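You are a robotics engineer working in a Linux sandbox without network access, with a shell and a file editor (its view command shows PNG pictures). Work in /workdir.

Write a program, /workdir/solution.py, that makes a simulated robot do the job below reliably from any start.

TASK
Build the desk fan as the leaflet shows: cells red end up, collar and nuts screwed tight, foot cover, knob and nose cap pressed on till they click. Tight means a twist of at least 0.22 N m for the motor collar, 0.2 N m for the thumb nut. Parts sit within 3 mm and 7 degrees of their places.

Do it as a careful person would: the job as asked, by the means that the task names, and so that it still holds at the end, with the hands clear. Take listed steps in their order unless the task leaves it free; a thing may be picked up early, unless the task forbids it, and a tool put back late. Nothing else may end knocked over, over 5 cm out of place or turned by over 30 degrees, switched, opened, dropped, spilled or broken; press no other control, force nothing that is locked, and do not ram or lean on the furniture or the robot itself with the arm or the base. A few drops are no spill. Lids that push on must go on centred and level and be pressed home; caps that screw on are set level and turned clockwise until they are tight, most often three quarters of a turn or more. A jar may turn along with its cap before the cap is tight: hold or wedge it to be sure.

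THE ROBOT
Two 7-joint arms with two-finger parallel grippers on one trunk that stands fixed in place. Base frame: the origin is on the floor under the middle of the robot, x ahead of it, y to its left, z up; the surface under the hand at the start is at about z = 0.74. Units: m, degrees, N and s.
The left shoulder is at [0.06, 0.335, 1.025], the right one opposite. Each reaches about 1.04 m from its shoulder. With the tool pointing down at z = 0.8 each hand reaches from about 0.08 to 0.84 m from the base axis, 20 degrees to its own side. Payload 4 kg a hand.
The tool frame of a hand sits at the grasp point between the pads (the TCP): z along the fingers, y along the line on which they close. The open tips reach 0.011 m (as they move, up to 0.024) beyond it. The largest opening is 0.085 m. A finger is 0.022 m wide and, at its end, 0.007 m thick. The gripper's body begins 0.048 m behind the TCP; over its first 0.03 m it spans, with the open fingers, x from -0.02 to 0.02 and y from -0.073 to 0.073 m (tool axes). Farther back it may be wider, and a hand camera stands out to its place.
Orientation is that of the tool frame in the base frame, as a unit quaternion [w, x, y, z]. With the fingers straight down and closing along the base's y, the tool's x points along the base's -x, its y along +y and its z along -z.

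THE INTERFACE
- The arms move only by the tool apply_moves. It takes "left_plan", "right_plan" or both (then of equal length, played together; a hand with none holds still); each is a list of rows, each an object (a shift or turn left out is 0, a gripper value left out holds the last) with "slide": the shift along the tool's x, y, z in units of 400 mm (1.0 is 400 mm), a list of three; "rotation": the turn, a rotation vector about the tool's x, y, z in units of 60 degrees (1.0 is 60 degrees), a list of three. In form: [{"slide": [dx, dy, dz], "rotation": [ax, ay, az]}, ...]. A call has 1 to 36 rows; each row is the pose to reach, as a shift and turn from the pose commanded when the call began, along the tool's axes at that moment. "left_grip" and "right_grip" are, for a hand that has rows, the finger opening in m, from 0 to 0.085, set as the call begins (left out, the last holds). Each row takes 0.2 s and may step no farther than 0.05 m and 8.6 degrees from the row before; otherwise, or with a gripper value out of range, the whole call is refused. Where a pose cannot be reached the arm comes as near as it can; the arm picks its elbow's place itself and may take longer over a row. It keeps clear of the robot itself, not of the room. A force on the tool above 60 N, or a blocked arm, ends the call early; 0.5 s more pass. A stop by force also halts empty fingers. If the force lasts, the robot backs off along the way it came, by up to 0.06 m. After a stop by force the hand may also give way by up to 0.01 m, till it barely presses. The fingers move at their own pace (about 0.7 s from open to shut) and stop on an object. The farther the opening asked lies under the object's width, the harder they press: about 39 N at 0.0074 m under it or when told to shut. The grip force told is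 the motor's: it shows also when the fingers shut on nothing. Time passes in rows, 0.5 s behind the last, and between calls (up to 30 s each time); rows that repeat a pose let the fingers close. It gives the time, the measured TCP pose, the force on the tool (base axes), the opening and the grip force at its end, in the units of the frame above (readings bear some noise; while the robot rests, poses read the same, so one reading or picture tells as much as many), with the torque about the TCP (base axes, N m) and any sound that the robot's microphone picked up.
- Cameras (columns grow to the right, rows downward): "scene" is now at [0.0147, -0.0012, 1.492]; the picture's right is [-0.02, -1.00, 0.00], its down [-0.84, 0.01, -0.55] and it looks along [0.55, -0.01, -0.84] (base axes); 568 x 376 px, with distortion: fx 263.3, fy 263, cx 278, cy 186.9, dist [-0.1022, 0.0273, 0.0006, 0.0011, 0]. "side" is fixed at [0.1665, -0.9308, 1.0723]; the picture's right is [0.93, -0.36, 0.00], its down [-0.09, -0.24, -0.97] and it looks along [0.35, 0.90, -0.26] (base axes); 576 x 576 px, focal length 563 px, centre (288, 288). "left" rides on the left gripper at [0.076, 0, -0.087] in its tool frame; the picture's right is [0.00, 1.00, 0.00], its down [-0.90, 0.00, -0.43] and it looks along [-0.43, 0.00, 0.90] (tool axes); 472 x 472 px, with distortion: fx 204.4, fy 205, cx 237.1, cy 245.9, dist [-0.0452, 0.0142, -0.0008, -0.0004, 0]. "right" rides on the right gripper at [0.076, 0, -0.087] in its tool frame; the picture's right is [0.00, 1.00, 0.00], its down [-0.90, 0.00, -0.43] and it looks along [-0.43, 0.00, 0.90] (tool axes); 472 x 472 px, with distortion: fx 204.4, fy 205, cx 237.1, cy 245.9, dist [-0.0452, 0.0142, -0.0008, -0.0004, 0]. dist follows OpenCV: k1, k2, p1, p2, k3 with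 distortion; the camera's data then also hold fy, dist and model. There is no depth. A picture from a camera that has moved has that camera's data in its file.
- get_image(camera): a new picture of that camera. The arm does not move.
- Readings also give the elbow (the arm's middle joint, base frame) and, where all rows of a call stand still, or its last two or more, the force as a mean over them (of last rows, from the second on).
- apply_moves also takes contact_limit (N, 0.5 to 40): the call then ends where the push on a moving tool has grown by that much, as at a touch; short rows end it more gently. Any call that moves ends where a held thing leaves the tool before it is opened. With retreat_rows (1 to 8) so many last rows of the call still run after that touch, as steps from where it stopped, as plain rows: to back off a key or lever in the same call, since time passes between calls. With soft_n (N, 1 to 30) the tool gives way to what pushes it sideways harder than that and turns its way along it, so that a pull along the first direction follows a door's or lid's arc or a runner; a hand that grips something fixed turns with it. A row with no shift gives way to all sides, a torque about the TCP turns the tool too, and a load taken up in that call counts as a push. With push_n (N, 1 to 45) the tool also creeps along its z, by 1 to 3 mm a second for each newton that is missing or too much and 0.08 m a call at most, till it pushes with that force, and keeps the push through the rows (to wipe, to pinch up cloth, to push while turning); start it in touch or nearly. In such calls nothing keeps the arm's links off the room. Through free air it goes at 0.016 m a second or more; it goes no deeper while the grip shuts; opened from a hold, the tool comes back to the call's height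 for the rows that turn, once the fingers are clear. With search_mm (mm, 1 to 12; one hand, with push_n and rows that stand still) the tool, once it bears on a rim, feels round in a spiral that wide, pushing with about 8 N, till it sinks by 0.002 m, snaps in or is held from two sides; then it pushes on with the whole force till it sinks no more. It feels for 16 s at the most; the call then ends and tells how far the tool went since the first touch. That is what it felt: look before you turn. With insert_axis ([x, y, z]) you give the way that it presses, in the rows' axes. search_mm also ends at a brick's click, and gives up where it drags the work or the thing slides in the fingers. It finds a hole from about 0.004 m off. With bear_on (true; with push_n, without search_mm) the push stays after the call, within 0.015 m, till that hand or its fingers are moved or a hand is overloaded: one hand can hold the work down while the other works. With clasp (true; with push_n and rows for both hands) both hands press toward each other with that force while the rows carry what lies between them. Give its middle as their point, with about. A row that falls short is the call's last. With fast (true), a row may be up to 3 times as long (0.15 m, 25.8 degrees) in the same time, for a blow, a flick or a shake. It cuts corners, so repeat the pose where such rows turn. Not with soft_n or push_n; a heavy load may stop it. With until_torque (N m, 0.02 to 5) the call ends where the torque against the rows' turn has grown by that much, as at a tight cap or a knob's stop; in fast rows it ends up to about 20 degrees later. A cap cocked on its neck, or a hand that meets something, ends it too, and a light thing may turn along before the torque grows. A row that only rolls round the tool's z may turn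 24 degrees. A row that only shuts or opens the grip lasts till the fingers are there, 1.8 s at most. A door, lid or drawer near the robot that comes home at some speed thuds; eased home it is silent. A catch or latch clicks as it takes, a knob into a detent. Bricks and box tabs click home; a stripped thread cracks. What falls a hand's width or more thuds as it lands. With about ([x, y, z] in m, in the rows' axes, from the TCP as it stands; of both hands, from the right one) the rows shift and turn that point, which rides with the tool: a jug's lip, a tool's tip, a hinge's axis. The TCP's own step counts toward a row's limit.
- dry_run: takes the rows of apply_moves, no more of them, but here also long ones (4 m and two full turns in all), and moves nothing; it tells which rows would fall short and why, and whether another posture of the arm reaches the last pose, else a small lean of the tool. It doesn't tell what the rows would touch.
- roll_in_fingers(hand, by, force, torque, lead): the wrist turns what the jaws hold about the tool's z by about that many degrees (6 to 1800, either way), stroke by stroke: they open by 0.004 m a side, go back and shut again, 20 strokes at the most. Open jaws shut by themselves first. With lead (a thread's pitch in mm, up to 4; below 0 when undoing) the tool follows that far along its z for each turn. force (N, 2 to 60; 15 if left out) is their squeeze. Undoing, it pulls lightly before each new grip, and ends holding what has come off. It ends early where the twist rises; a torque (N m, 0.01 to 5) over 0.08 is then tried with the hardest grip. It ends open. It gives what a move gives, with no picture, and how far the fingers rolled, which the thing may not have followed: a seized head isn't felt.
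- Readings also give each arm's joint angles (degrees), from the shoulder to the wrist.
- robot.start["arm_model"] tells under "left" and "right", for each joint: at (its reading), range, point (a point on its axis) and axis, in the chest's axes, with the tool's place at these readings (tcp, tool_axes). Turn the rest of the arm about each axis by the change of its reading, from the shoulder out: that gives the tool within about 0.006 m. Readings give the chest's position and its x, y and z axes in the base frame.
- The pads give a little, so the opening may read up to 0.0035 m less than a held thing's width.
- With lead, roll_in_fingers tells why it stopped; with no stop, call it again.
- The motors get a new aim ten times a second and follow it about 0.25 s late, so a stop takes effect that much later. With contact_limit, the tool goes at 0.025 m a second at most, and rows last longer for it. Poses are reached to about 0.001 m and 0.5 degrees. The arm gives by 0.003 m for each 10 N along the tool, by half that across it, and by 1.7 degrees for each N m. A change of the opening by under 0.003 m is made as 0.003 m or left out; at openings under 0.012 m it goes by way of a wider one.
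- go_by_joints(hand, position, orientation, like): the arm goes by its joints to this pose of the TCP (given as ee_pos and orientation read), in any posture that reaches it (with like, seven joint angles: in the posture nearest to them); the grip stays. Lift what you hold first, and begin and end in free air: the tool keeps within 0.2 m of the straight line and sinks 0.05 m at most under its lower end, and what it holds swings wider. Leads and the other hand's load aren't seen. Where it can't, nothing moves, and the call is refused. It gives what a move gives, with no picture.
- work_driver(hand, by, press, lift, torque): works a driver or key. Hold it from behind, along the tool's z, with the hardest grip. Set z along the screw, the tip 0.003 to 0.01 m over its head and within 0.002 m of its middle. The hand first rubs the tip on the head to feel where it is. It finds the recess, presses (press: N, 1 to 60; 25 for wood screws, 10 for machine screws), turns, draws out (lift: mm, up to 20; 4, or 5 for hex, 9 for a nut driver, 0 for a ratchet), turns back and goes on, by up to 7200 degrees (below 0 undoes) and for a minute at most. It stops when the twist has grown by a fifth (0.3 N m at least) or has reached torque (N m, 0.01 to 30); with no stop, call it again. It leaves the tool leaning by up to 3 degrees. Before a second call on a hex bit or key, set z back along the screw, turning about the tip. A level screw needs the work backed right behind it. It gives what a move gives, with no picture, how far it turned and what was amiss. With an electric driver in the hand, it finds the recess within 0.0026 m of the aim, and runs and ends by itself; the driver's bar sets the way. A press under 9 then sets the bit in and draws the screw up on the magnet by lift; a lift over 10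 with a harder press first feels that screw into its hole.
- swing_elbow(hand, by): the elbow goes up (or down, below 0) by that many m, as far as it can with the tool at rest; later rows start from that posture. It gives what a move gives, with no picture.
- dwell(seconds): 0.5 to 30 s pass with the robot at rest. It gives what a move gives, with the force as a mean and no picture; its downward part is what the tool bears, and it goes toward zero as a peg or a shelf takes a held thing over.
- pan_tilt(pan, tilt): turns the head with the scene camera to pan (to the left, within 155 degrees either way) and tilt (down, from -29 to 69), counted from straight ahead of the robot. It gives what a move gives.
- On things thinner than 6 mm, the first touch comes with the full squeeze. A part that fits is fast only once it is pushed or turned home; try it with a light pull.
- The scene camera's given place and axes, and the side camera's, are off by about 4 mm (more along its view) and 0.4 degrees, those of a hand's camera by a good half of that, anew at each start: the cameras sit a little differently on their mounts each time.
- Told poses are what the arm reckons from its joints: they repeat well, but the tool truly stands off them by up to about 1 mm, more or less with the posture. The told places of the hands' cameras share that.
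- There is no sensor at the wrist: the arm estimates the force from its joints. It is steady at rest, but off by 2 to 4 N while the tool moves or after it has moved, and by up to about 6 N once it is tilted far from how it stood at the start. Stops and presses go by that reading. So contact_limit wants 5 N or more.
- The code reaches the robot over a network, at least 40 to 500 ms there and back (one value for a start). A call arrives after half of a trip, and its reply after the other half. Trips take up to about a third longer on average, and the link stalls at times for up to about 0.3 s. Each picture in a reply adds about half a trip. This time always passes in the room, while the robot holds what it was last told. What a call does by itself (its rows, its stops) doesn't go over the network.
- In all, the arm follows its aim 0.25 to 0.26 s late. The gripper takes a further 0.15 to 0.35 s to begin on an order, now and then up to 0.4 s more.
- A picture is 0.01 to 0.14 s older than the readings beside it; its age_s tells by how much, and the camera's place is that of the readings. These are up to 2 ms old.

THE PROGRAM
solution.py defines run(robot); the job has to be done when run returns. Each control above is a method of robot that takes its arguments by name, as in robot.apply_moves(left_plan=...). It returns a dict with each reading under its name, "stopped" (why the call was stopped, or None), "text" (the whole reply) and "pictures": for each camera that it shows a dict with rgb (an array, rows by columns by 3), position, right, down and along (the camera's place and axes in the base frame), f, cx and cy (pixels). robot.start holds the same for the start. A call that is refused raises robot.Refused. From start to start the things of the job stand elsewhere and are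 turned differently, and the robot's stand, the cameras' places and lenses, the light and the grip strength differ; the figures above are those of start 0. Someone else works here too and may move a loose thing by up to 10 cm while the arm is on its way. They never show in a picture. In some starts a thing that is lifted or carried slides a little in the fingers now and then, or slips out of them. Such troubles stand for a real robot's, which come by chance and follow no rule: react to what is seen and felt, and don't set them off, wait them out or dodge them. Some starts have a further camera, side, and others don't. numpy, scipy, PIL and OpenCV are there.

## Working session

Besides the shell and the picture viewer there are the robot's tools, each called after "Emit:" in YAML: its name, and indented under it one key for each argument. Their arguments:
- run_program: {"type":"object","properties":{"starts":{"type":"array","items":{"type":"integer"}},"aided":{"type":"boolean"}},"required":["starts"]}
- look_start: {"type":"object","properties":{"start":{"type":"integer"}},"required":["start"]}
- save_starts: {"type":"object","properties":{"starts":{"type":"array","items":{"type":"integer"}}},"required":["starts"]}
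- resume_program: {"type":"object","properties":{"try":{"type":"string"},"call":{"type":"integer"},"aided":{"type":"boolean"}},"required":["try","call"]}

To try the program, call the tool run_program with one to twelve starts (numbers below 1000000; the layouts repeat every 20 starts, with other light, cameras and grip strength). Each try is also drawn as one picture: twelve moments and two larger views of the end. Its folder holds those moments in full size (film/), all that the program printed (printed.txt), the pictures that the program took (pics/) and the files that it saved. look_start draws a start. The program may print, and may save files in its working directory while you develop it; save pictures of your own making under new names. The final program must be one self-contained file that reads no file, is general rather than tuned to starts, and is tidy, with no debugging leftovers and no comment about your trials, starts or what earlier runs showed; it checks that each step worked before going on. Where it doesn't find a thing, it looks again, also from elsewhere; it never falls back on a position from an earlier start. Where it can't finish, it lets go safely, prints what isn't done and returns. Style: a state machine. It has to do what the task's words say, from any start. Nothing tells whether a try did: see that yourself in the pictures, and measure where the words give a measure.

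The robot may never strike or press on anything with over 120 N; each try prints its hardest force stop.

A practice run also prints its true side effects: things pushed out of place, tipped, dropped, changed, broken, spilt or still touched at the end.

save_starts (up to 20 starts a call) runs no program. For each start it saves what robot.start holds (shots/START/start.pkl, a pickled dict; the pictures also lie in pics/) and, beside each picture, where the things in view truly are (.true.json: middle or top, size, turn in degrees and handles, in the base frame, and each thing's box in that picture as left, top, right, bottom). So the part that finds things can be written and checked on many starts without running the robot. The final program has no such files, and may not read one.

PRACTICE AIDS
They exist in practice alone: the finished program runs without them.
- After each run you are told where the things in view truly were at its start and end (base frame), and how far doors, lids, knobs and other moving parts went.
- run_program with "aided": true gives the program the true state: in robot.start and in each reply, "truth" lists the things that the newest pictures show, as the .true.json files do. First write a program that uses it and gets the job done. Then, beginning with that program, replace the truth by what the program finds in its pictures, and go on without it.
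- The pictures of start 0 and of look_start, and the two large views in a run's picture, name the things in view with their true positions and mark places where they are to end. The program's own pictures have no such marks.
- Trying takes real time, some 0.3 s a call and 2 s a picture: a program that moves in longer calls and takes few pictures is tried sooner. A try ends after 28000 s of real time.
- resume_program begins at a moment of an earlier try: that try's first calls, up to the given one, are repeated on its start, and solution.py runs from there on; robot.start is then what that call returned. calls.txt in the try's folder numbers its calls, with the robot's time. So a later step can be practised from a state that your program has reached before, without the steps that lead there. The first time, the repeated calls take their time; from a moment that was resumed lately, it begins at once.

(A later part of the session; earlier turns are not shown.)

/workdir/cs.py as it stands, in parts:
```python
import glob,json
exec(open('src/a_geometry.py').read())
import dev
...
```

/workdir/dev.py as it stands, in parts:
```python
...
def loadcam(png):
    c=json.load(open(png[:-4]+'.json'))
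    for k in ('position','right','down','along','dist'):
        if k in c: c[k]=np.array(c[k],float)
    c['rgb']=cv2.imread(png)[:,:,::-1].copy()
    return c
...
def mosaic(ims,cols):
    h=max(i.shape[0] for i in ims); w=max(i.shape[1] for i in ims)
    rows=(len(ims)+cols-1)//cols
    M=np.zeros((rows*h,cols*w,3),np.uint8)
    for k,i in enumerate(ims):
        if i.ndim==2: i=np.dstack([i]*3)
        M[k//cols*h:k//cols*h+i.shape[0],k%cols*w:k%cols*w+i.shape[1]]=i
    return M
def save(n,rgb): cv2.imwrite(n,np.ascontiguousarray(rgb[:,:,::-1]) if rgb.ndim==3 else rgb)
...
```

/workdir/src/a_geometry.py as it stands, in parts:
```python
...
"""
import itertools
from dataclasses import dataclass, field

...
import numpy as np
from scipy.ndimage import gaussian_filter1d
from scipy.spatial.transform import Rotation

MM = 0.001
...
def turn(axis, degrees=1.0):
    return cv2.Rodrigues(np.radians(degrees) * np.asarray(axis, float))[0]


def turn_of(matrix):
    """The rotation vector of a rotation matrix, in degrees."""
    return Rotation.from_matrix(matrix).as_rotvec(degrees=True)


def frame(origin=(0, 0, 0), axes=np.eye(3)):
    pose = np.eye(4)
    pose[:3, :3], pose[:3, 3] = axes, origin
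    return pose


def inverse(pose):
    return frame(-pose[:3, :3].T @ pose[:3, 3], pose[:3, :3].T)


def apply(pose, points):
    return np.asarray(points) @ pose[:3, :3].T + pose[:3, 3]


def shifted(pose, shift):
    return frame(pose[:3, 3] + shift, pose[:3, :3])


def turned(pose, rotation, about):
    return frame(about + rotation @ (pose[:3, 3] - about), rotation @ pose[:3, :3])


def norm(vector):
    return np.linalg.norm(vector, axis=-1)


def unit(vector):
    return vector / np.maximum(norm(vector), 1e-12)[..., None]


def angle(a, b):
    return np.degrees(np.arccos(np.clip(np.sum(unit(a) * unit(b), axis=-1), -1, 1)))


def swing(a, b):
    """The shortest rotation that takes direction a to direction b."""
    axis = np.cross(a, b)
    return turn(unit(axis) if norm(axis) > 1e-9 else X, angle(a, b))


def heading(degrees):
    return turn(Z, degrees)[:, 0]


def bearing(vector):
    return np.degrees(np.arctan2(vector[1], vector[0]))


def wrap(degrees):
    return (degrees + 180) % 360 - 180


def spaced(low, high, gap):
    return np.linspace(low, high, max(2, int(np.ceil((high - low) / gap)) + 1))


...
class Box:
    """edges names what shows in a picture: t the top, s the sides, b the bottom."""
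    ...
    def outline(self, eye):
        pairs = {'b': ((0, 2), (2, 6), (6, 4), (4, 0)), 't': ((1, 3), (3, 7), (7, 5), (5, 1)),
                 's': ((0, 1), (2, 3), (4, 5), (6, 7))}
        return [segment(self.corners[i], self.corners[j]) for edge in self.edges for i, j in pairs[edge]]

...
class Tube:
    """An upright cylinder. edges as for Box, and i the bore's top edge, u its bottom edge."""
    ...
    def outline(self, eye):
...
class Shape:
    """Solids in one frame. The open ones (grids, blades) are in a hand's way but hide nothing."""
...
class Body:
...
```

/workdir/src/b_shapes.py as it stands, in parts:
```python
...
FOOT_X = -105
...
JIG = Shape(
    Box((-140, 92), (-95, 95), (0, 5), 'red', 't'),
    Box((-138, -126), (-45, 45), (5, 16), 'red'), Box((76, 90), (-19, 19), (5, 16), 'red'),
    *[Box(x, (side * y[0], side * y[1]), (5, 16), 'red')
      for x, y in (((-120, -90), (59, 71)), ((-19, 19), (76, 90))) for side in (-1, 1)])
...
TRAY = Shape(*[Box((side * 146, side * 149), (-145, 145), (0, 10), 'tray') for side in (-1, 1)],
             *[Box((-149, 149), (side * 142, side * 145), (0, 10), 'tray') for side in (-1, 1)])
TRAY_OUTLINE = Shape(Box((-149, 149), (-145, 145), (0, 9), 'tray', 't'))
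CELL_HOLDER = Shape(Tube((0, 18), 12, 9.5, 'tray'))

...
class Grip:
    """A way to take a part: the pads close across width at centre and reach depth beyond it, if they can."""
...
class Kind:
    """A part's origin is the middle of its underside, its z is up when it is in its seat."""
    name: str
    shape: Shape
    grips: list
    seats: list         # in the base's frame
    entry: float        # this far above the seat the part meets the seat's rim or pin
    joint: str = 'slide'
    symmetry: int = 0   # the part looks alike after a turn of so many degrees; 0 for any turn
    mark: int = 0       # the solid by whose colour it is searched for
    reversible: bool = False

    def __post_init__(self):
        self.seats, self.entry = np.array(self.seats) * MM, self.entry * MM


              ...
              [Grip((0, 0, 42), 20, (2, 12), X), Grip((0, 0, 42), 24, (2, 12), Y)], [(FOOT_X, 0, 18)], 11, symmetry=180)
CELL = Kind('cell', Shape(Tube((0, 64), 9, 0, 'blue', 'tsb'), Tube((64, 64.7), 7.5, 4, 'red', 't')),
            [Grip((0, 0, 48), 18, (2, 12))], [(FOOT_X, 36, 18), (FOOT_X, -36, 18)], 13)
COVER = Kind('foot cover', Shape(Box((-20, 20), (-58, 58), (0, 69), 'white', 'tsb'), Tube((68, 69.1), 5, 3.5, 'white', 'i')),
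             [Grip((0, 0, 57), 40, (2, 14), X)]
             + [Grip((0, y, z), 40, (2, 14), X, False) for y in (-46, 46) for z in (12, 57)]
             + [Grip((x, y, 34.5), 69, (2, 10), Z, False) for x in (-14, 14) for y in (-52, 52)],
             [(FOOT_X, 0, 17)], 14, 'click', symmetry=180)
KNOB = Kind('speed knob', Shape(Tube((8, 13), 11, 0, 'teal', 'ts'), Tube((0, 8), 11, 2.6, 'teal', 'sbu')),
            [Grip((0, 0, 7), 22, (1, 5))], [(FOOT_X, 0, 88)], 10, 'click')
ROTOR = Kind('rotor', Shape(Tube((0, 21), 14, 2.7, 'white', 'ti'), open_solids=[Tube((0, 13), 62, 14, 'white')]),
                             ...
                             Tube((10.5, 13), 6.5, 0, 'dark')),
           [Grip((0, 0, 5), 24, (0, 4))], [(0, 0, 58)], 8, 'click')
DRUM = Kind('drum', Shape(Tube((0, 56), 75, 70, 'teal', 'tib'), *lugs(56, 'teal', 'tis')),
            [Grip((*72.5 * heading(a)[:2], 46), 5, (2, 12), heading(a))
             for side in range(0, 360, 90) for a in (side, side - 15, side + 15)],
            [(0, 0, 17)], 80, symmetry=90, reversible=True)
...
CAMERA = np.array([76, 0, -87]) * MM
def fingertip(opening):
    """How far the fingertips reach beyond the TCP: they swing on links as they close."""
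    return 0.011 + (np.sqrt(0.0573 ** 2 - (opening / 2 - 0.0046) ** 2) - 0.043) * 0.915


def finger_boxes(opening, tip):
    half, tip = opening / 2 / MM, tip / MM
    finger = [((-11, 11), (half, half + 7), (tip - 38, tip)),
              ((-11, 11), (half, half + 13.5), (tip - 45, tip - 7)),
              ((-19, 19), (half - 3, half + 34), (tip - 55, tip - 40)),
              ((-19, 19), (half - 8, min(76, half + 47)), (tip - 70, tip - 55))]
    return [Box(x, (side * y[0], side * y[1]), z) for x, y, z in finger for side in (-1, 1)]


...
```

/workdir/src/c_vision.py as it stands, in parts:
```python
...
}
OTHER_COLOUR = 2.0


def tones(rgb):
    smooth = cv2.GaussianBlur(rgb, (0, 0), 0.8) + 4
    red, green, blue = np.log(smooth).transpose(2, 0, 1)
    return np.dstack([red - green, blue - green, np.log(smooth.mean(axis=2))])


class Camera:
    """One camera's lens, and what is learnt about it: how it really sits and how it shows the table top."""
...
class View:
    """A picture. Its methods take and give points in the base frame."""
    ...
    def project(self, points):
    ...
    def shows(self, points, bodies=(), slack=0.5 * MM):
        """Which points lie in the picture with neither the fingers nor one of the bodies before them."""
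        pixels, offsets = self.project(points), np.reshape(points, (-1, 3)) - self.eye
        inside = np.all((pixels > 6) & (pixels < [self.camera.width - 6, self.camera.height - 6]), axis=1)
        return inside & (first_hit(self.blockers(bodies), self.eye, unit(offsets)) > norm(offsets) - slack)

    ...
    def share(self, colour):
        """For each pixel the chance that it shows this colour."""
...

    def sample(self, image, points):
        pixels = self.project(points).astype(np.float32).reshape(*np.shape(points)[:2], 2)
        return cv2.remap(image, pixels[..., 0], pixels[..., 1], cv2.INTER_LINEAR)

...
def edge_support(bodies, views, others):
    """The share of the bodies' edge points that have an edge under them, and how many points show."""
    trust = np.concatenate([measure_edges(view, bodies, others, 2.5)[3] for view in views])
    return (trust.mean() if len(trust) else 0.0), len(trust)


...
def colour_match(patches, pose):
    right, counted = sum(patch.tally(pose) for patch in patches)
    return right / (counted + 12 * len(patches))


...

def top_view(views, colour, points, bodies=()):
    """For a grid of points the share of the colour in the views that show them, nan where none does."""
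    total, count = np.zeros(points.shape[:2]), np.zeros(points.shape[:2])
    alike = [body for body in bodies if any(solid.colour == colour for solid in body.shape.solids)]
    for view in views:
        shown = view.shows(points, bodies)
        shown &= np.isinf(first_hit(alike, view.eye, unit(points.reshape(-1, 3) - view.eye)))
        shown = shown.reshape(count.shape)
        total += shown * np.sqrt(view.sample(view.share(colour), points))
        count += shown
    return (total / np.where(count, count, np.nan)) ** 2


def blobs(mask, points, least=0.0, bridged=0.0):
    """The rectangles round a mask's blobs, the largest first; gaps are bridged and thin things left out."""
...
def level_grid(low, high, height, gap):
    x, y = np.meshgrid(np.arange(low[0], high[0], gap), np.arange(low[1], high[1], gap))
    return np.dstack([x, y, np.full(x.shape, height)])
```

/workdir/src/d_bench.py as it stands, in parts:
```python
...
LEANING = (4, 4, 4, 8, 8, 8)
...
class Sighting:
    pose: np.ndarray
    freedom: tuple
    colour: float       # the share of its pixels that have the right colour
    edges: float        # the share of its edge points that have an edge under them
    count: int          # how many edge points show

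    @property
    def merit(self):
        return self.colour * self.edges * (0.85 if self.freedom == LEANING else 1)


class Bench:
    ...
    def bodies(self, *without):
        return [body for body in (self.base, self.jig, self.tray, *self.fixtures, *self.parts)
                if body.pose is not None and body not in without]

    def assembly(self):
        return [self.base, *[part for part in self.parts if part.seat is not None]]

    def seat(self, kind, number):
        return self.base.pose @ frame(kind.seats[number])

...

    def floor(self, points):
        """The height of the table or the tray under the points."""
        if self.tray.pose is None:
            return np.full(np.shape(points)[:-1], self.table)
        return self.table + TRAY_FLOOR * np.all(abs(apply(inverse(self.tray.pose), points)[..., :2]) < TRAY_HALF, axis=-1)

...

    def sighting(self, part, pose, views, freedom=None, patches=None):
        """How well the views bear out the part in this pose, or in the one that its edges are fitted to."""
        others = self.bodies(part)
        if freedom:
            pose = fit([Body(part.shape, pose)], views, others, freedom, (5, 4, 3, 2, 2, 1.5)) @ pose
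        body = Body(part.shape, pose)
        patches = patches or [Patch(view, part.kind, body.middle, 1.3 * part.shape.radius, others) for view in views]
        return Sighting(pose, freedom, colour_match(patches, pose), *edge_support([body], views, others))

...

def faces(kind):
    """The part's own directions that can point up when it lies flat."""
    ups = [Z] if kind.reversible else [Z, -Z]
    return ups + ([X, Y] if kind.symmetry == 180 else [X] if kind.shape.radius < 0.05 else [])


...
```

View /workdir/v/b.png

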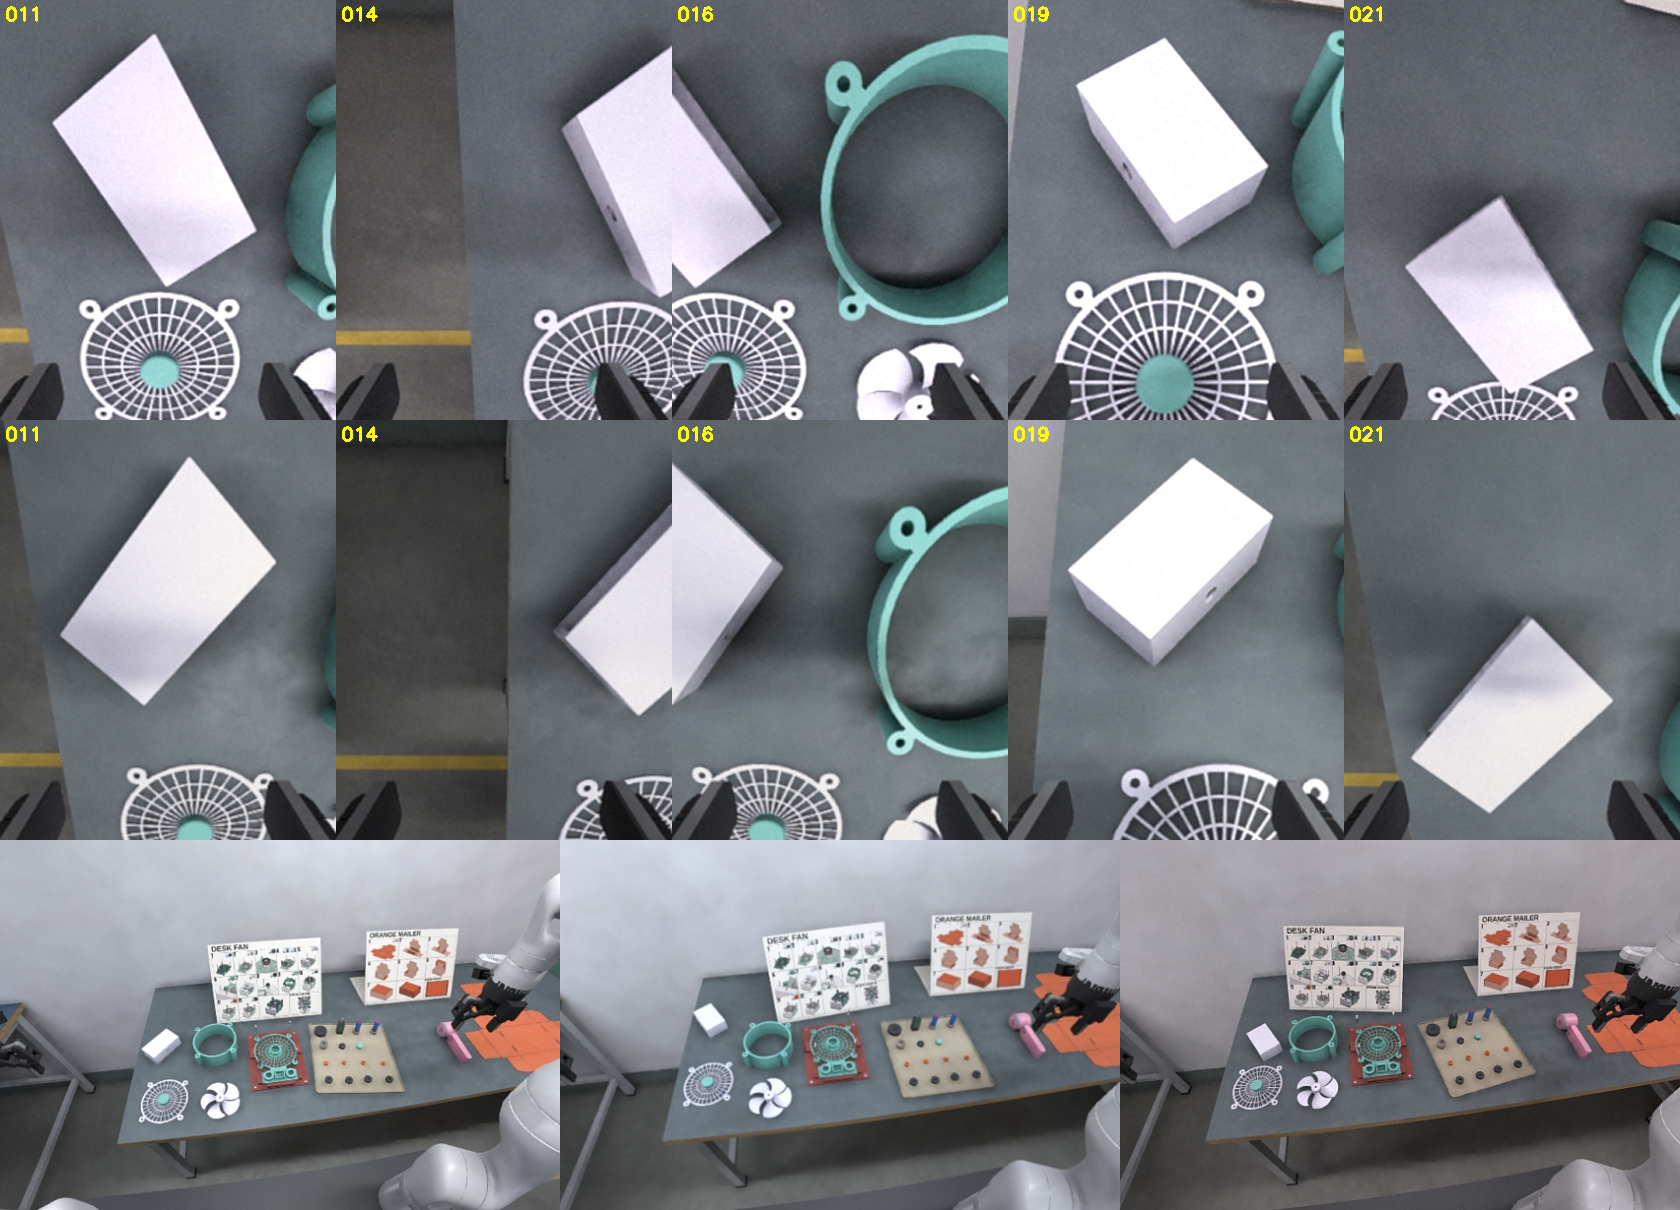

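```bash
cd /workdir && grep -h "changed by\|twist at" runs/00[4-6]*/printed.txt | cut -c1-400 | head -5
cat > src/e_arm.py <<'E'


# ---------------------------------------------------------------- an arm

SHOULDERS = {'left': np.array([0.06, 0.335, 1.025]), 'right': np.array([0.06, -0.335, 1.025])}
UPPER_ARM, FOREARM, HAND = 0.4207, 0.3144, 0.3095
STRETCH = (0.29, 0.726)     # from the shoulder to the wrist
MOST_BEND, MOST_TWIST = 110, 140
ELBOW_UP = [0, 20, 0, 80, 0, 80, 0]
WIDE_OPEN = 0.085
TRAVEL_GAP = 14 * MM
ROW_TURN = 8


class Slipped(Exception):
    """The part has left the fingers."""


class Blocked(Exception):
    """A move through free air met something or fell short."""


def pointing(direction, yaw):
    """The tool's axes with the fingers along direction and the camera on the side of yaw."""
    return swing(-Z, direction) @ turn(Z, yaw) @ np.diag([1.0, -1, -1])


def raised(pose, height):
    return shifted(pose, height * Z)


class Arm:
    def __init__(self, robot, side, bench):
        self.robot, self.side, self.bench = robot, side, bench
        self.shoulder = SHOULDERS[side]
        self.home = frame(self.shoulder * (0, 1.55, 1) + 0.36 * X, pointing(-Z, 0))
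        self.camera = Camera(robot.start['pictures'][side])
        self.reading = robot.start
        self.aim = self.pose    # the commanded pose, from which rows are counted
        self.load = None        # the held part's body, posed in the tool's frame
        self.sounds = ''

    @property
    def pose(self):
        w, x, y, z = self.reading[self.side + '_orientation']
        return frame(self.reading[self.side + '_ee_pos'], Rotation.from_quat([x, y, z, w]).as_matrix())

    @property
    def width(self):
        return self.reading[self.side + '_grip_width']

    @property
    def torque(self):
        return np.array(self.reading[self.side + '_torque'])

    @property
    def held(self):
        return Body(self.load.shape, self.pose @ self.load.pose)

    # ---- reach

    def to_wrist(self, pose):
        return pose[:3, 3] - HAND * pose[:3, 2] - self.shoulder

    def twist(self, pose):
        """About what the last joint reads in this pose."""
        return wrap(bearing(swing(pose[:3, 2], -Z) @ pose[:3, 0]) - bearing(self.to_wrist(pose)))

    def overreach(self, pose):
        """1 if the wrist would be too far out or bent too far, -1 if it would be too near, else 0."""
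        offset = self.to_wrist(pose)
        length = norm(offset)
        if length < STRETCH[0] or offset[0] < 0.1:
            return -1
        if length > STRETCH[1]:
            return 1
        dip = np.degrees(np.arccos((FOREARM ** 2 + length ** 2 - UPPER_ARM ** 2) / (2 * FOREARM * length)))
        return int(angle(turn(unit(np.cross(Z, offset)), dip) @ offset, pose[:3, 2]) > MOST_BEND)

    def strain(self, pose):
        """How awkward the pose is; infinite if it is out of reach."""
        twist = self.twist(pose)
        if abs(twist) > MOST_TWIST or self.overreach(pose):
            return np.inf
        stretch = max(0, norm(self.to_wrist(pose)) - 0.7)
        return (twist / 130) ** 2 + (angle(pose[:3, 2], -Z) / 35) ** 2 + (stretch / 0.04) ** 2

    def within_reach(self, pose, about):
        """The pose, leant about a point as far as it takes to reach it."""
        side = unit(np.cross(about - self.shoulder, Z))
        for _ in range(30):
            way = self.overreach(pose)
            if not way:
                break
            pose = turned(pose, turn(side, 2 * way), about)
        return pose

    def confirms(self, *poses):
        """Whether the robot agrees that it reaches these poses one after the other."""
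        path = [pose for a, b in zip((self.aim, *poses), poses) for pose in self.between(a, b, 1.0, 60)]
        try:
            return 'fall short' not in self.robot.dry_run(**{self.side + '_plan': self.rows(path)})['text']
        except self.robot.Refused:
            return True

    # ---- moves

    def between(self, a, b, step, step_turn=ROW_TURN):
        """Poses from a to b; the hand turns the way round that its last joint allows."""
        yaws = [bearing(self.to_wrist(pose)) + self.twist(pose) for pose in (a, b)]
        lean = turn_of(swing(a[:3, 2], b[:3, 2]))
        shift = b[:3, 3] - a[:3, 3]
        count = max(1, int(np.ceil(max(norm(shift) / step, (norm(lean) + abs(yaws[1] - yaws[0])) / step_turn) - 1e-6)))
        return [frame(a[:3, 3] + t * shift, pointing(turn(lean, t) @ a[:3, 2], yaws[0] + t * (yaws[1] - yaws[0])))
                for t in np.arange(1, count + 1) / count]

    def rows(self, poses):
        steps = [inverse(self.aim) @ pose for pose in poses]
        return [{'slide': (step[:3, 3] / 0.4).tolist(), 'rotation': (turn_of(step[:3, :3]) / 60).tolist()} for step in steps]

    def move(self, *goals, step=0.04, opening=None, rest=0, **stops):
        """Goes straight from goal to goal. Tells whether one of the stops asked for ended the move."""
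        path = [pose for a, b in zip((self.aim, *goals), goals) for pose in self.between(a, b, step)]
        path += path[-1:] * rest
        options = stops if opening is None else {**stops, self.side + '_grip': float(np.clip(opening, 0, WIDE_OPEN))}
        while path:
            rows = list(itertools.takewhile(lambda row: norm(row['rotation']) * 60 < 165, self.rows(path[:36])))
            self.reading = self.robot.apply_moves(**{self.side + '_plan': rows}, **options)
            self.sounds += str(self.reading.get('heard') or '')
            self.aim, path = path[len(rows) - 1], path[len(rows):]
            stopped = self.reading['stopped']
            astray = norm(self.aim[:3, 3] - self.pose[:3, 3]) > 0.02
            if stopped or astray:
                self.aim = self.pose
            if self.load and opening is None and ('left the tool' in (stopped or '') or self.width < 2 * MM):
                raise Slipped
            if (stopped or astray) and not stops:
                raise Blocked(stopped or 'the arm fell short')
            if stopped:
                return True
        return False

    def grip(self, opening):
        self.move(self.aim, opening=opening)

    def approach(self, pose):
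        """Goes to the pose in free air, and takes what the joints' friction left over into the next move."""
        self.move(pose, step=0.012, rest=2)
        self.aim = self.pose

    def feel(self, pose, force, step=4 * MM):
        """Goes toward the pose till it meets that force; tells whether it did."""
        return self.move(pose, step=step, rest=1, contact_limit=force)

    def headroom(self, pose, skyline, opening):
        """How far the hand has to rise from this pose to pass over everything, with its load."""
        rise = skyline.rise(pose, hand_boxes(0, opening, TRAVEL_GAP))
        if self.load:
            rise = max(rise, skyline.rise(pose @ self.load.pose, solid_boxes(self.load.shape, TRAVEL_GAP)))
        return rise + TRAVEL_GAP

    def travel(self, goal, opening=None):
        """Goes to the goal up, over and down, as high as it takes to pass what stands between."""
        skyline, widest = self.bench.skyline(), max(self.width, opening or 0)
        step = 0.02 if self.load else 0.035
        self.aim = self.pose
        path = [self.aim, *self.between(self.aim, goal, step)]
        for _ in range(2):
            heights = maximum_filter1d([pose[2, 3] + self.headroom(pose, skyline, widest) for pose in path], 3)
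            heights = np.maximum(heights, [pose[2, 3] for pose in path])
            heights = np.minimum(np.maximum.accumulate(heights), np.maximum.accumulate(heights[::-1])[::-1])
            path = [raised(pose, height - pose[2, 3]) for pose, height in zip(path, heights)]
            path = [self.within_reach(pose, pose[:3, 3]) for pose in path]
        if opening is not None and path[0][2, 3] > self.aim[2, 3] + MM:
            self.move(path[0], step=step)
        self.move(*path, goal, step=1.3 * step, opening=opening, rest=2)
        self.aim = self.pose

    def unfold(self):
        """Goes home in the posture that the reach is reckoned for."""
        x, y, z, w = Rotation.from_matrix(self.home[:3, :3]).as_quat()
        self.reading = self.robot.go_by_joints(hand=self.side, position=self.home[:3, 3].tolist(),
                                               orientation=[w, x, y, z], like=ELBOW_UP)
        self.aim = self.pose

    def park(self):
        if norm(self.pose[:3, 3] - self.home[:3, 3]) > 0.02:
            self.travel(self.home)

    # ---- pictures

    def view(self):
        picture = self.robot.get_image(camera=self.side)['pictures'][self.side]
        fingers = Shape(*finger_boxes(self.width, fingertip(self.width)), *PALM)
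        return View(self.camera, picture, Body(fingers, self.pose))

    def look(self, target, distance, slope=0, side=0, twist=0):
        """A view of the target from slope degrees off the vertical, toward side, counted from the shoulder's side."""
        outward, skyline = bearing(target - self.shoulder), self.bench.skyline()
        sight = turn(np.cross(heading(outward + side), Z), slope) @ -Z
        axes = pointing(unit(sight - Z + 0.25 * heading(outward + twist)), outward + twist)
        for distance in distance + np.arange(0, 0.2, 0.01):
            pose = self.within_reach(frame(target - distance * sight - axes @ CAMERA, axes), target)
            if self.headroom(pose, skyline, WIDE_OPEN) <= 0:
                break
        self.travel(pose, WIDE_OPEN)
        return self.view()
E
cat > src/f_plan.py <<'E'


# ---------------------------------------------------------------- planning a grasp

SLANTS = (0, 8, 15, 22, 30, 37, 45, 53, 60, 75, 90, 105, 120, 127, 135, 143, 150, 165, 180)
MOST_LEAN = 62
PLAYS = (14 * MM, 7 * MM)       # by how much the fingers are wider than the part on their way in
TIGHT, ROOMY, UNDER = 1.5 * MM, 6 * MM, 1.2 * MM    # gaps beside and under the fingers
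LIFT = 0.05


@dataclass
class Stance:
    pose: np.ndarray    # the part's
    opening: float
    fall: float         # the part is let go this far over the pose
    cost: float


@dataclass
class Plan:
    arm: Arm
    grip: Grip
    hold: np.ndarray    # the tool's pose in the part's frame
    start: Stance
    goal: Stance
    seat: int           # None if the part is only put down
    cost: float


def likenesses(kind, pose):
    """The poses in which the part looks the same as in this one."""
    level = np.cross(Z, pose[:3, 2])
    if not kind.symmetry and norm(level) > 0.05:
        pose = frame(pose[:3, 3], swing(pose[:3, 1], unit(level) * np.sign(level @ pose[:3, 1] + 1e-9)) @ pose[:3, :3])
    flips = [np.eye(4)] + [turned(np.eye(4), turn(X, 180), kind.shape.middle)] * kind.reversible
    return [pose @ flip @ frame(axes=turn(Z, a)) for flip in flips for a in range(0, 360, kind.symmetry or 15)]


def holds(kind, seating):
    """Each grip with the tool's pose in the part's frame, and what that costs; a slanted pad takes it near its corner."""
    for grip, slant in itertools.product(kind.grips, sorted({*SLANTS, *np.negative(SLANTS[:-1])}, key=abs)):
        if seating and (not grip.fits or abs(slant) > MOST_LEAN):
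            continue
        depths = spaced(*grip.depth, max(1.5 * MM, np.ptp(grip.depth) / 4))[::-1]
        for closing, depth in itertools.product([Y] if grip.across is None else [grip.across, -grip.across], depths):
            along = turn(closing, slant) @ (X if abs(closing[2]) == 1 else -Z)
            axes = np.column_stack([np.cross(closing, along), closing, along])
            aside = 5 * MM * np.clip(axes[2, 0] / 0.3, -1, 1) * (abs(slant) < 45 and abs(closing[2]) < 1)
            hold = frame(grip.centre + axes @ (aside, 0, depth - fingertip(grip.width)), axes)
            yield grip, hold, 0.8 * ((grip.depth[1] - depth) / np.ptp(grip.depth)) ** 2


def crowding(tool, grip, opening, skyline, beside):
    """How far the hand would have to rise for its fingers to close, with that gap beside them."""
    return skyline.rise(tool, hand_boxes(grip.width, opening, beside)) + UNDER


def best_stance(arm, kind, grip, hold, choices, skyline, rise, most_fall, most_cost):
    """Of the part's poses with their costs, the one in which the arm best has it in this hold."""
    ranked = []
    for pose, cost in choices:
        tool = pose @ hold
        if angle(tool[:3, 2], -Z) <= MOST_LEAN and abs(tool[2, 1]) < 0.3 and arm.strain(tool) < np.inf:
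            ranked.append((cost + arm.strain(raised(tool, rise)) + 4 * abs(tool[2, 1]), pose))
    best = None
    for (cost, pose), play in itertools.product(sorted(ranked, key=lambda choice: choice[0]), PLAYS):
        if cost >= most_cost:
            break
        tool, opening = pose @ hold, min(grip.width + play, WIDE_OPEN)
        if crowding(tool, grip, opening, Skyline(apply(pose, kind.shape.cloud)), TIGHT) > 0:
            continue
        fall = max(0, crowding(tool, grip, opening, skyline, TIGHT))
        if fall <= most_fall:
            cost += fall / 0.01 + 0.3 * PLAYS.index(play) + (crowding(tool, grip, opening, skyline, ROOMY) > fall + MM)
            if cost < most_cost:
                best, most_cost = Stance(pose, opening, fall, cost), cost
    return best


def stroke_range(arm, tool, axis, grip, opening, skyline, step):
    """How far the hand can turn about an upright axis: clockwise and counterclockwise, in degrees."""
    limits = []
    for way in (-step, step):
        free = 0
        while abs(free) < 2 * MOST_TWIST:
            pose = turned(tool, turn(Z, free + way), axis)
            if arm.strain(pose) == np.inf or crowding(pose, grip, opening, skyline, TIGHT) > 0:
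                break
            free += way
        limits.append(free)
    return limits


def best_plan(arm, bench, part, goals, seat=None):
    """The cheapest way for the arm to take the part to one of the goals, which come with their costs."""
    kind, skyline, best = part.kind, bench.skyline(part), None
    starts = [(pose, 0) for pose in likenesses(kind, part.pose)]
    rise = LIFT if seat is None else kind.entry + 0.025
    most_fall = np.clip(kind.entry - 6 * MM, 0, 12 * MM) * (seat is not None and kind.joint == 'slide')
    for grip, hold, cost in holds(kind, seat is not None):
        left = (best.cost if best else np.inf) - cost
        start = best_stance(arm, kind, grip, hold, starts, skyline, LIFT, 0, left)
        goal = start and best_stance(arm, kind, grip, hold, goals, skyline, rise, most_fall, left - start.cost)
        if not goal:
            continue
        cost += start.cost + goal.cost
        if kind.joint == 'screw' and seat is not None:
            span = np.ptp(stroke_range(arm, goal.pose @ hold, goal.pose[:3, 3], grip, goal.opening, skyline, 15))
            cost += 200 / span if span else np.inf
        if cost < (best.cost if best else np.inf):
            best = Plan(arm, grip, hold, start, goal, seat, cost)
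    return best


def seat_goals(bench, kind, seat):
    return [(pose, 0) for pose in likenesses(kind, bench.seat(kind, seat))]


def rest_goals(arm, bench, part, up, near):
    """Poses on free spots with this direction of the part up, best those with its top toward the arm."""
    kind, tip = part.kind, swing(up, Z)
    corners = (kind.shape.corners - kind.shape.middle) @ tip.T
    goals = []
    for spot, cost in bench.free_spots(part, norm(corners[:, :2]).max(), near):
        for yaw in range(0, 360, 15):
            axes = turn(Z, yaw) @ tip
            pose = frame(spot - corners[:, 2].min() * Z - axes @ kind.shape.middle, axes)
            goals.append((pose, cost + 1 + axes[:2, 2] @ unit((spot - arm.shoulder)[:2])))
    return goals


def ways_up(part):
    """The directions that the part may be put down with up, in the order that brings it upright soonest."""
    kind, up = part.kind, part.pose[2, :3]
    if kind.reversible or kind.symmetry == 90:
        return [Z]
    if kind.symmetry == 180:
        return [Z, Y, -Y] if abs(up[1]) < 0.7 and up[2] < 0.7 else [Z]
    return [Z, X, -X, Y, -Y] if up[2] < -0.3 else [Z]
E
```

```text
  go right [ 0.37  -0.15   0.755] err [-0.0001 -0.0006  0.0089] stopped in row 8 (right hand): the force on the tool changed by as much as was asked; the commanded pose now lies on the row's line, as far along as the tool got
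touch t 17.6 p [0.3699, -0.1506, 0.7639] q [-0.001, 1.0, 0.0, -0.001] F [-1.2, -1.3, 0.8] T [-0.07, -0.29, 0.1] w 0.0 30.7 | stopped in row 8 (right hand): the force on the tool changed by as much as was asked; the commanded pose now lies on the row's line, as far along as the tool got {'stopped in row 8 (right hand)': "the force on the tool changed by as much as was asked; the commanded pose now 
  go right [ 0.56   -0.09    0.7799] err [-0.0003 -0.0002  0.01  ] stopped in row 14 (right hand): the force on the tool changed by as much as was asked; the commanded pose now lies on the row's line, as far along as the tool got
ins t 61.1 p [0.5597, -0.0902, 0.7899] q [-0.002, 1.0, 0.0, 0.0] F [-0.5, 0.6, 1.4] T [-0.11, 0.03, -0.11] w 0.0276 17.8 | stopped in row 14 (right hand): the force on the tool changed by as much as was asked; the commanded pose now lies on the row's line, as far along as the tool got {'stopped in row 14 (right hand)': "the force on the tool changed by as much as was asked; the commanded pose now 
  go right [ 0.56  -0.09   0.774] err [-0.0002 -0.0002  0.0124] stopped in row 9 (right hand): the force on the tool changed by as much as was asked; the commanded pose now lies on the row's line, as far along as the tool got
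```

```bash
cd /workdir && python - <<'E'
import re
def sub(f,a,b,n=1):
    s=open(f).read(); assert a in s,(f,a); open(f,'w').write(s.replace(a,b,n))
sub('src/a_geometry.py','from scipy.ndimage import gaussian_filter1d','from scipy.ndimage import gaussian_filter1d, maximum_filter1d')
sub('src/a_geometry.py','from dataclasses import dataclass, field','from dataclasses import dataclass')
open('src/a_geometry.py','a').write('''

class Skyline:
    """The uppermost points of a cloud, and the floor under them."""

    def __init__(self, cloud, floor=None):
        cloud = cloud[np.argsort(-cloud[:, 2])]
        cells = np.round(cloud[:, :2] / (2.5 * MM)).astype(int) @ (1, 4000)
        self.points, self.floor = cloud[np.unique(cells, return_index=True)[1]], floor
        self.x, self.y = self.points[:, 0].copy(), self.points[:, 1].copy()

    def rise(self, pose, boxes):
        """How far boxes in the pose's frame have to rise to be over it all; below zero if they are."""
        corners = apply(pose, np.where(np.array(list(itertools.product((0, 1), repeat=3)))[:, None], boxes[:, 1], boxes[:, 0]))
        rise = (self.floor(corners) - corners[..., 2]).max() if self.floor else -1.0
        up = pose[2, :3] + 1e-9
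        for box, low, high in zip(boxes, corners.min(axis=0), corners.max(axis=0)):
            under = self.points[(self.x > low[0]) & (self.x < high[0]) & (self.y > low[1]) & (self.y < high[1])]
            if len(under) and under[:, 2].max() - low[2] > rise:
                ends = (box[:, None] - (under - pose[:3, 3]) @ pose[:3, :3]) / up
                enter, leave = ends.min(axis=0).max(axis=1), ends.max(axis=0).min(axis=1)
                rise = max(rise, -enter[enter < leave].min(initial=1.0))
        return rise


def solid_boxes(shape, gap):
    """Boxes round a shape's solids, as low and high corners."""
    return np.array([[solid.corners.min(axis=0) - gap * (1 - Z), solid.corners.max(axis=0) + gap * (1 - Z)]
                     for solid in (*shape.solids, *shape.open_solids)])
''')
s=open('src/b_shapes.py').read()
s=s[:s.index('def finger_boxes')]+'''def finger_spans(opening, tip):
    """The x, y and z spans of one finger's pad, back and links, in mm."""
    half, tip = opening / 2 / MM, tip / MM
    return [((-11, 11), (half, half + 7), (tip - 38, tip)),
            ((-11, 11), (half, half + 13.5), (tip - 45, tip - 7)),
            ((-19, 19), (half - 3, half + 34), (tip - 55, tip - 40)),
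            ((-19, 19), (half - 8, min(76, half + 47)), (tip - 70, tip - 55))]


PALM = [((-20, 20), (-76, 76), (-100, -55)), ((-20, 20), (-25, 25), (-55, -47))]
WRIST = [((-56, 40), (-40, 40), (-200, -80)), ((40, 99), (-14, 14), (-120, -84)),
         ((33, 82), (-46, 46), (-167, -138)), ((-48, 48), (-48, 48), (-360, -200))]


def hand_shape(opening):
    """What of the hand shows in its camera's pictures."""
    fingers = [Box(x, np.multiply(side, y), z) for x, y, z in finger_spans(opening, fingertip(opening)) for side in (-1, 1)]
    return Shape(*fingers, *[Box(*spans) for spans in PALM])


@functools.lru_cache(256)
def hand_boxes(width, opening, gap):
    """Boxes, as low and high corners, round the hand while it closes from opening to width."""
    fingers = np.array(finger_spans(opening, fingertip(width or opening))).transpose(0, 2, 1) * MM
    fingers += gap * np.array([Y - X, X + Y])
    fingers[:, 0, 1] -= gap + (opening - width) / 2 - 1.5 * MM * (width > 0)
    rest = np.array(PALM + WRIST).transpose(0, 2, 1) * MM + gap * np.array([-X - Y, X + Y])
    return np.concatenate([fingers, np.sort(fingers * (1, -1, 1), axis=1), rest])
'''
s=s.replace("CELL_HOLDER = Shape","LEAFLET_WIDTH, LEAFLET_LEAN = 0.42, 25\nLEAFLET = Shape(Box((0, 3), (-220, 220), (0, 300), 'white'))\nCELL_HOLDER = Shape")
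s=s.replace("""    reversible: bool = False
""","""    reversible: bool = False
    hole: tuple = None  # height and radius of a hole along its axis that shows at that end only
""")
s=s.replace("Shape(Tube((0, 64), 9, 0, 'blue', 'tsb'), Tube((64, 64.7), 7.5, 4, 'red', 't'))","Shape(Tube((18, 64), 9, 0, 'blue', 'ts'), Tube((0, 18), 9), Tube((64, 64.7), 7.5, 4, 'red', 't'))")
s=s.replace("""Shape(Box((-20, 20), (-58, 58), (0, 69), 'white', 'tsb'), Tube((68, 69.1), 5, 3.5, 'white', 'i')),""","""Shape(Box((-20, 20), (-58, 58), (0, 69), 'white', 'tsb')),""")
s=s.replace("""             + [Grip((0, y, z), 40, (2, 14), X, False) for y in (-46, 46) for z in (12, 57)]
             + [Grip((x, y, 34.5), 69, (2, 10), Z, False) for x in (-14, 14) for y in (-52, 52)],
             [(FOOT_X, 0, 17)], 14, 'click', symmetry=180)""","""             + [Grip((0, 44, z), 40, (4, 14), X, False) for z in (14, 55)]
             + [Grip((x, 48, 34.5), 69, (4, 12), Z, False) for x in (-10, 10)],
             [(FOOT_X, 0, 17)], 14, 'click', symmetry=180, hole=(69, 3.5))""")
s=s.replace("[(FOOT_X, 0, 88)], 10, 'click')","[(FOOT_X, 0, 88)], 10, 'click', hole=(0, 2.6))").replace("[(0, 0, 58)], 8, 'click')","[(0, 0, 58)], 8, 'click', hole=(0, 2.6))")
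s=s.replace("for side in range(0, 360, 90) for a in (side, side - 15, side + 15)]","for a in (0, -15, 15)]")
open('src/b_shapes.py','w').write(s)
sub('src/a_geometry.py','import itertools','import functools\nimport itertools')
sub('src/e_arm.py',"""        fingers = Shape(*finger_boxes(self.width, fingertip(self.width)), *PALM)
        return View(self.camera, picture, Body(fingers, self.pose))""","""        return View(self.camera, picture, Body(hand_shape(self.width), self.pose))""")
sub('src/c_vision.py',"""    def sample(self, image""","""    def learn_table(self, middle):
        \"\"\"Takes the commonest tone round this point of the table as the table's.\"\"\"
        points = level_grid(middle[:2] - (0.2, 0.35), middle[:2] + (0.15, 0.35), middle[2], 4 * MM)
        seen = self.sample(self.tones, points).reshape(-1, 3)[self.shows(points)]
        for window in ((0.1, 0.11, 0.9), (0.05, 0.05, 0.4), (0.04, 0.04, 0.3)):
            alike = np.all(abs(seen - self.camera.table_tone) < window, axis=1)
            if alike.any():
                self.camera.table_tone = np.median(seen[alike], axis=0)
        self.shares = None

    def sample(self, image""")
sub('src/c_vision.py',"""def top_view(""","""def hole_shows(views, kind, pose):
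    \"\"\"1 if the views show the part's hole where the pose puts it, -1 if they show none there, 0 if they can't tell.\"\"\"
    height, radius = kind.hole
    normal = pose[:3, 2] * (1 if height else -1)
    ring = np.array([heading(a) for a in range(0, 360, 30)])
    points = apply(pose, (np.array([0.4, 2.6])[:, None, None] * radius * ring + height * Z) * MM)
    contrasts = [-np.subtract(*np.median(view.sample(view.tones[..., 2].copy(), points), axis=1)) for view in views
                 if angle(normal, view.eye - points[0, 0]) < 72 and view.shows(points).all()]
    return np.sign(max(contrasts) - HOLE_CONTRAST) if contrasts else 0


def top_view(""")
sub('src/c_vision.py',"OTHER_COLOUR = 2.0","OTHER_COLOUR = 2.0\nHOLE_CONTRAST = 0.08")
sub('src/d_bench.py',"""    count: int          # how many edge points show

    @property
    def merit(self):
        return self.colour * self.edges * (0.85 if self.freedom == LEANING else 1)""","""    count: int          # how many edge points show
    hole: int

    @property
    def merit(self):
        return self.colour * self.edges * (0.85 if self.freedom == LEANING else 1) * (1 + 0.15 * self.hole)""")
sub('src/d_bench.py',"""        return Sighting(pose, freedom, colour_match(patches, pose), *edge_support([body], views, others))""","""        return Sighting(pose, freedom, colour_match(patches, pose), *edge_support([body], views, others),
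                        hole_shows(views, part.kind, pose) if part.kind.hole else 0)""")
sub('src/d_bench.py',"""    def floor(self""","""    def skyline(self, *without):
        return Skyline(self.cloud(*without), self.floor)

    def floor(self""")
sub('src/d_bench.py',"""    def sighting(self""","""    def free_spots(self, part, radius, near):
        \"\"\"A few spots of level floor with room for the part, each with a cost.\"\"\"
        points = level_grid(self.outline.min(axis=0), self.outline.max(axis=0), 0, 0.01).reshape(-1, 3)
        points[:, 2] = self.floor(points)
        inside = np.array([cv2.pointPolygonTest(self.outline, tuple(point[:2]), True) for point in points])
        room = cKDTree(self.cloud(part)[:, :2]).query(points[:, :2])[0] - radius
        costs = 6 * norm((points - near)[:, :2]) + 25 * np.maximum(0, 0.04 - room)
        costs[(inside < 0.03) | (room < 8 * MM)] = np.inf
        spots = []
        while len(spots) < 6 and costs.min() < np.inf:
            spots.append((points[costs.argmin()], costs.min()))
            costs[norm(points - spots[-1][0]) < 0.05] = np.inf
        return spots

    def find_fixtures(self, view):
        \"\"\"Finds the jig, the tray and the leaflet roughly in a view of the whole table; tells whether it did.\"\"\"
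        view.learn_table(np.array([0.58, -0.05, self.table]))
        points = level_grid((0.2, -0.9), (1.1, 0.6), self.table + 5 * MM, 3 * MM)
        for body, colour, shape in ((self.jig, 'red', JIG), (self.tray, 'tray', TRAY)):
            size = np.ptp(shape.corners, axis=0)[:2]
            found = blobs(top_view([view], colour, points) > 0.4, points, 6 * MM, 0.03)
            found = [blob for blob in found if norm(np.sort(blob[1]) - np.sort(size)) < 0.08]
            if not found:
                return False
            middle, _, yaw = found[0]
            body.pose = frame([*middle, self.table], turn(Z, wrap(4 * yaw) / 4)) @ frame(-shape.middle * (1, 1, 0))
        self.base.pose = self.jig.pose.copy()
        self.fixtures = [Body(LEAFLET, find_leaflet(view, self.jig.pose[:3, 3]))]
        return True

    def move_base(self, motion):
        for body in self.assembly():
            body.pose = motion @ body.pose

    def sighting(self""")
sub('src/d_bench.py',"""def faces(kind):""","""def find_leaflet(view, jig):
    \"\"\"The leaflet's pose, from the line behind the jig along which the table gives way to paper.\"\"\"
    best, gap = (-np.inf, None), 4 * MM
    for yaw in range(-30, 31, 2):
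        pose = frame(jig, turn(Z, yaw))
        points = apply(pose, level_grid((0.08, -0.45), (0.45, 0.45), 0, gap))
        paper = view.sample(view.tones[..., 2].copy(), points) > view.camera.table_tone[2] + 0.35
        paper = cv2.blur(np.float32(paper & (view.sample(view.share('teal'), points) < 0.5)), (3, round(LEAFLET_WIDTH / gap)))
        step = paper[:, 4:] - paper[:, :-4]
        row, column = np.unravel_index(step.argmax(), step.shape)
        if step.max() > best[0]:
            best = step.max(), frame(points[row, column + 2], pose[:3, :3] @ turn(Y, LEAFLET_LEAN))
    return best[1]


def faces(kind):""")
sub('src/a_geometry.py','from scipy.spatial.transform','from scipy.spatial import cKDTree\nfrom scipy.spatial.transform')
E
cat > lib.py <<'E'
import glob,json,time,sys,pickle
exec(''.join(open(f).read() for f in sorted(glob.glob('/workdir/src/[a-g]_*.py'))))
import dev
np.set_printoptions(suppress=True,linewidth=170,precision=2)
def mkview(cam,f,w=0.085):
    p=dev.loadcam(f); v=View(cam,p)
    Rm=np.array([[0,1,0],[-0.902,0,-0.4317],[-0.4317,0,0.902]]).T
    v.fingers=Body(hand_shape(w),v.told@inverse(frame(CAMERA,Rm))); return v
def draw(v,bodies,k=1,others=None,col=(255,0,255),im=None):
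    im=cv2.resize(v.rgb.astype(np.uint8),None,fx=k,fy=k,interpolation=cv2.INTER_CUBIC) if im is None else im
    for b in bodies:
        if b.pose is None: continue
        eye=apply(inverse(b.pose),v.eye); L=[]
        for s in b.shape.solids:
            e=s.edges
            if not any(x.edges for x in b.shape.solids): s.edges='tb'
            L+=s.outline(eye); s.edges=e
            
        P=apply(b.pose,np.vstack(L)[:,:3]); P=P[v.shows(P,[x for x in (others or bodies) if x.pose is not None])]
        for u in (v.project(P)+.5)*k-.5: im[int(round(u[1])),int(round(u[0]))]=col
    return im
def pp(T): return f'{(T[:3,3]*1e3).round(1)} t{angle(T[:3,2],Z):.0f} y{bearing(T[:3,0]):.0f}'
E
cat > t3.py <<'E'
exec(open('lib.py').read())
ims=[]
for f in [f'runs/010_start{s}/pics/006_scene.png' for s in (0,1,5)]+[f'shots/{s}/pics/000_scene.png' for s in (3,7,9,10,12,14)]:
    p=dev.loadcam(f); v=View(Camera(p),p); b=Bench(); t=time.time(); ok=b.find_fixtures(v); print(f,ok,v.camera.table_tone,round(time.time()-t,1),[pp(x.pose) for x in b.bodies()[1:]])
    ims.append(draw(v,b.bodies()[1:],1)[30:300,60:520])
dev.save('v/a.png',dev.mosaic(ims,3))
E
python t3.py
```

```text
runs/010_start0/pics/006_scene.png True [-0.1   0.05  4.75] 0.2 ['[567.5 -88.5 740. ] t0 y0', '[ 515.5 -362.6  740. ] t0 y-8', '[735.5 -98.5 740. ] t25 y0']
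runs/010_start1/pics/006_scene.png True [-0.1   0.07  4.76] 0.2 ['[611.  -88.5 740. ] t0 y0', '[ 534.6 -409.8  740. ] t0 y-1', '[ 755.5 -123.6  740. ] t25 y6']
runs/010_start5/pics/006_scene.png True [-0.05  0.06  4.6 ] 0.2 ['[618.5 -39.  740. ] t0 y0', '[ 562.8 -355.8  740. ] t0 y9', '[800.   69.1 740. ] t25 y-10']
shots/3/pics/000_scene.png True [-0.02 -0.03  4.6 ] 0.2 ['[ 615.5 -795.   740. ] t0 y0', '[ 605.4 -330.4  740. ] t0 y4', '[ 867.5 -781.   740. ] t25 y0']
shots/7/pics/000_scene.png True [-0.11  0.01  4.63] 0.2 ['[ 668. -186.  740.] t0 y0', '[ 660.5 -454.5  740. ] t0 y0', '[ 880. -200.  740.] t25 y0']
shots/9/pics/000_scene.png True [-0.07  0.01  4.58] 0.2 ['[ 566.  -184.5  740. ] t0 y0', '[ 930.5 -747.   740. ] t0 y0', '[ 748.4 -271.4  740. ] t25 y-4']
shots/10/pics/000_scene.png True [-0.05  0.01  4.63] 0.2 ['[ 668.  -145.5  740. ] t0 y0', '[ 607.2 -430.4  740. ] t0 y6', '[ 838.4 -238.5  740. ] t25 y-10']
shots/12/pics/000_scene.png True [-0.07  0.01  4.59] 0.2 ['[ 516.5 -141.   740. ] t0 y0', '[ 475.  -423.1  740. ] t0 y10', '[ 707.9 -163.1  740. ] t25 y6']
shots/14/pics/000_scene.png True [-0.09 -0.01  4.55] 0.2 ['[ 669.5 -142.5  740. ] t0 y0', '[ 605.  -428.2  740. ] t0 y-6', '[1068.3  273.8  740. ] t25 y-2']
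```

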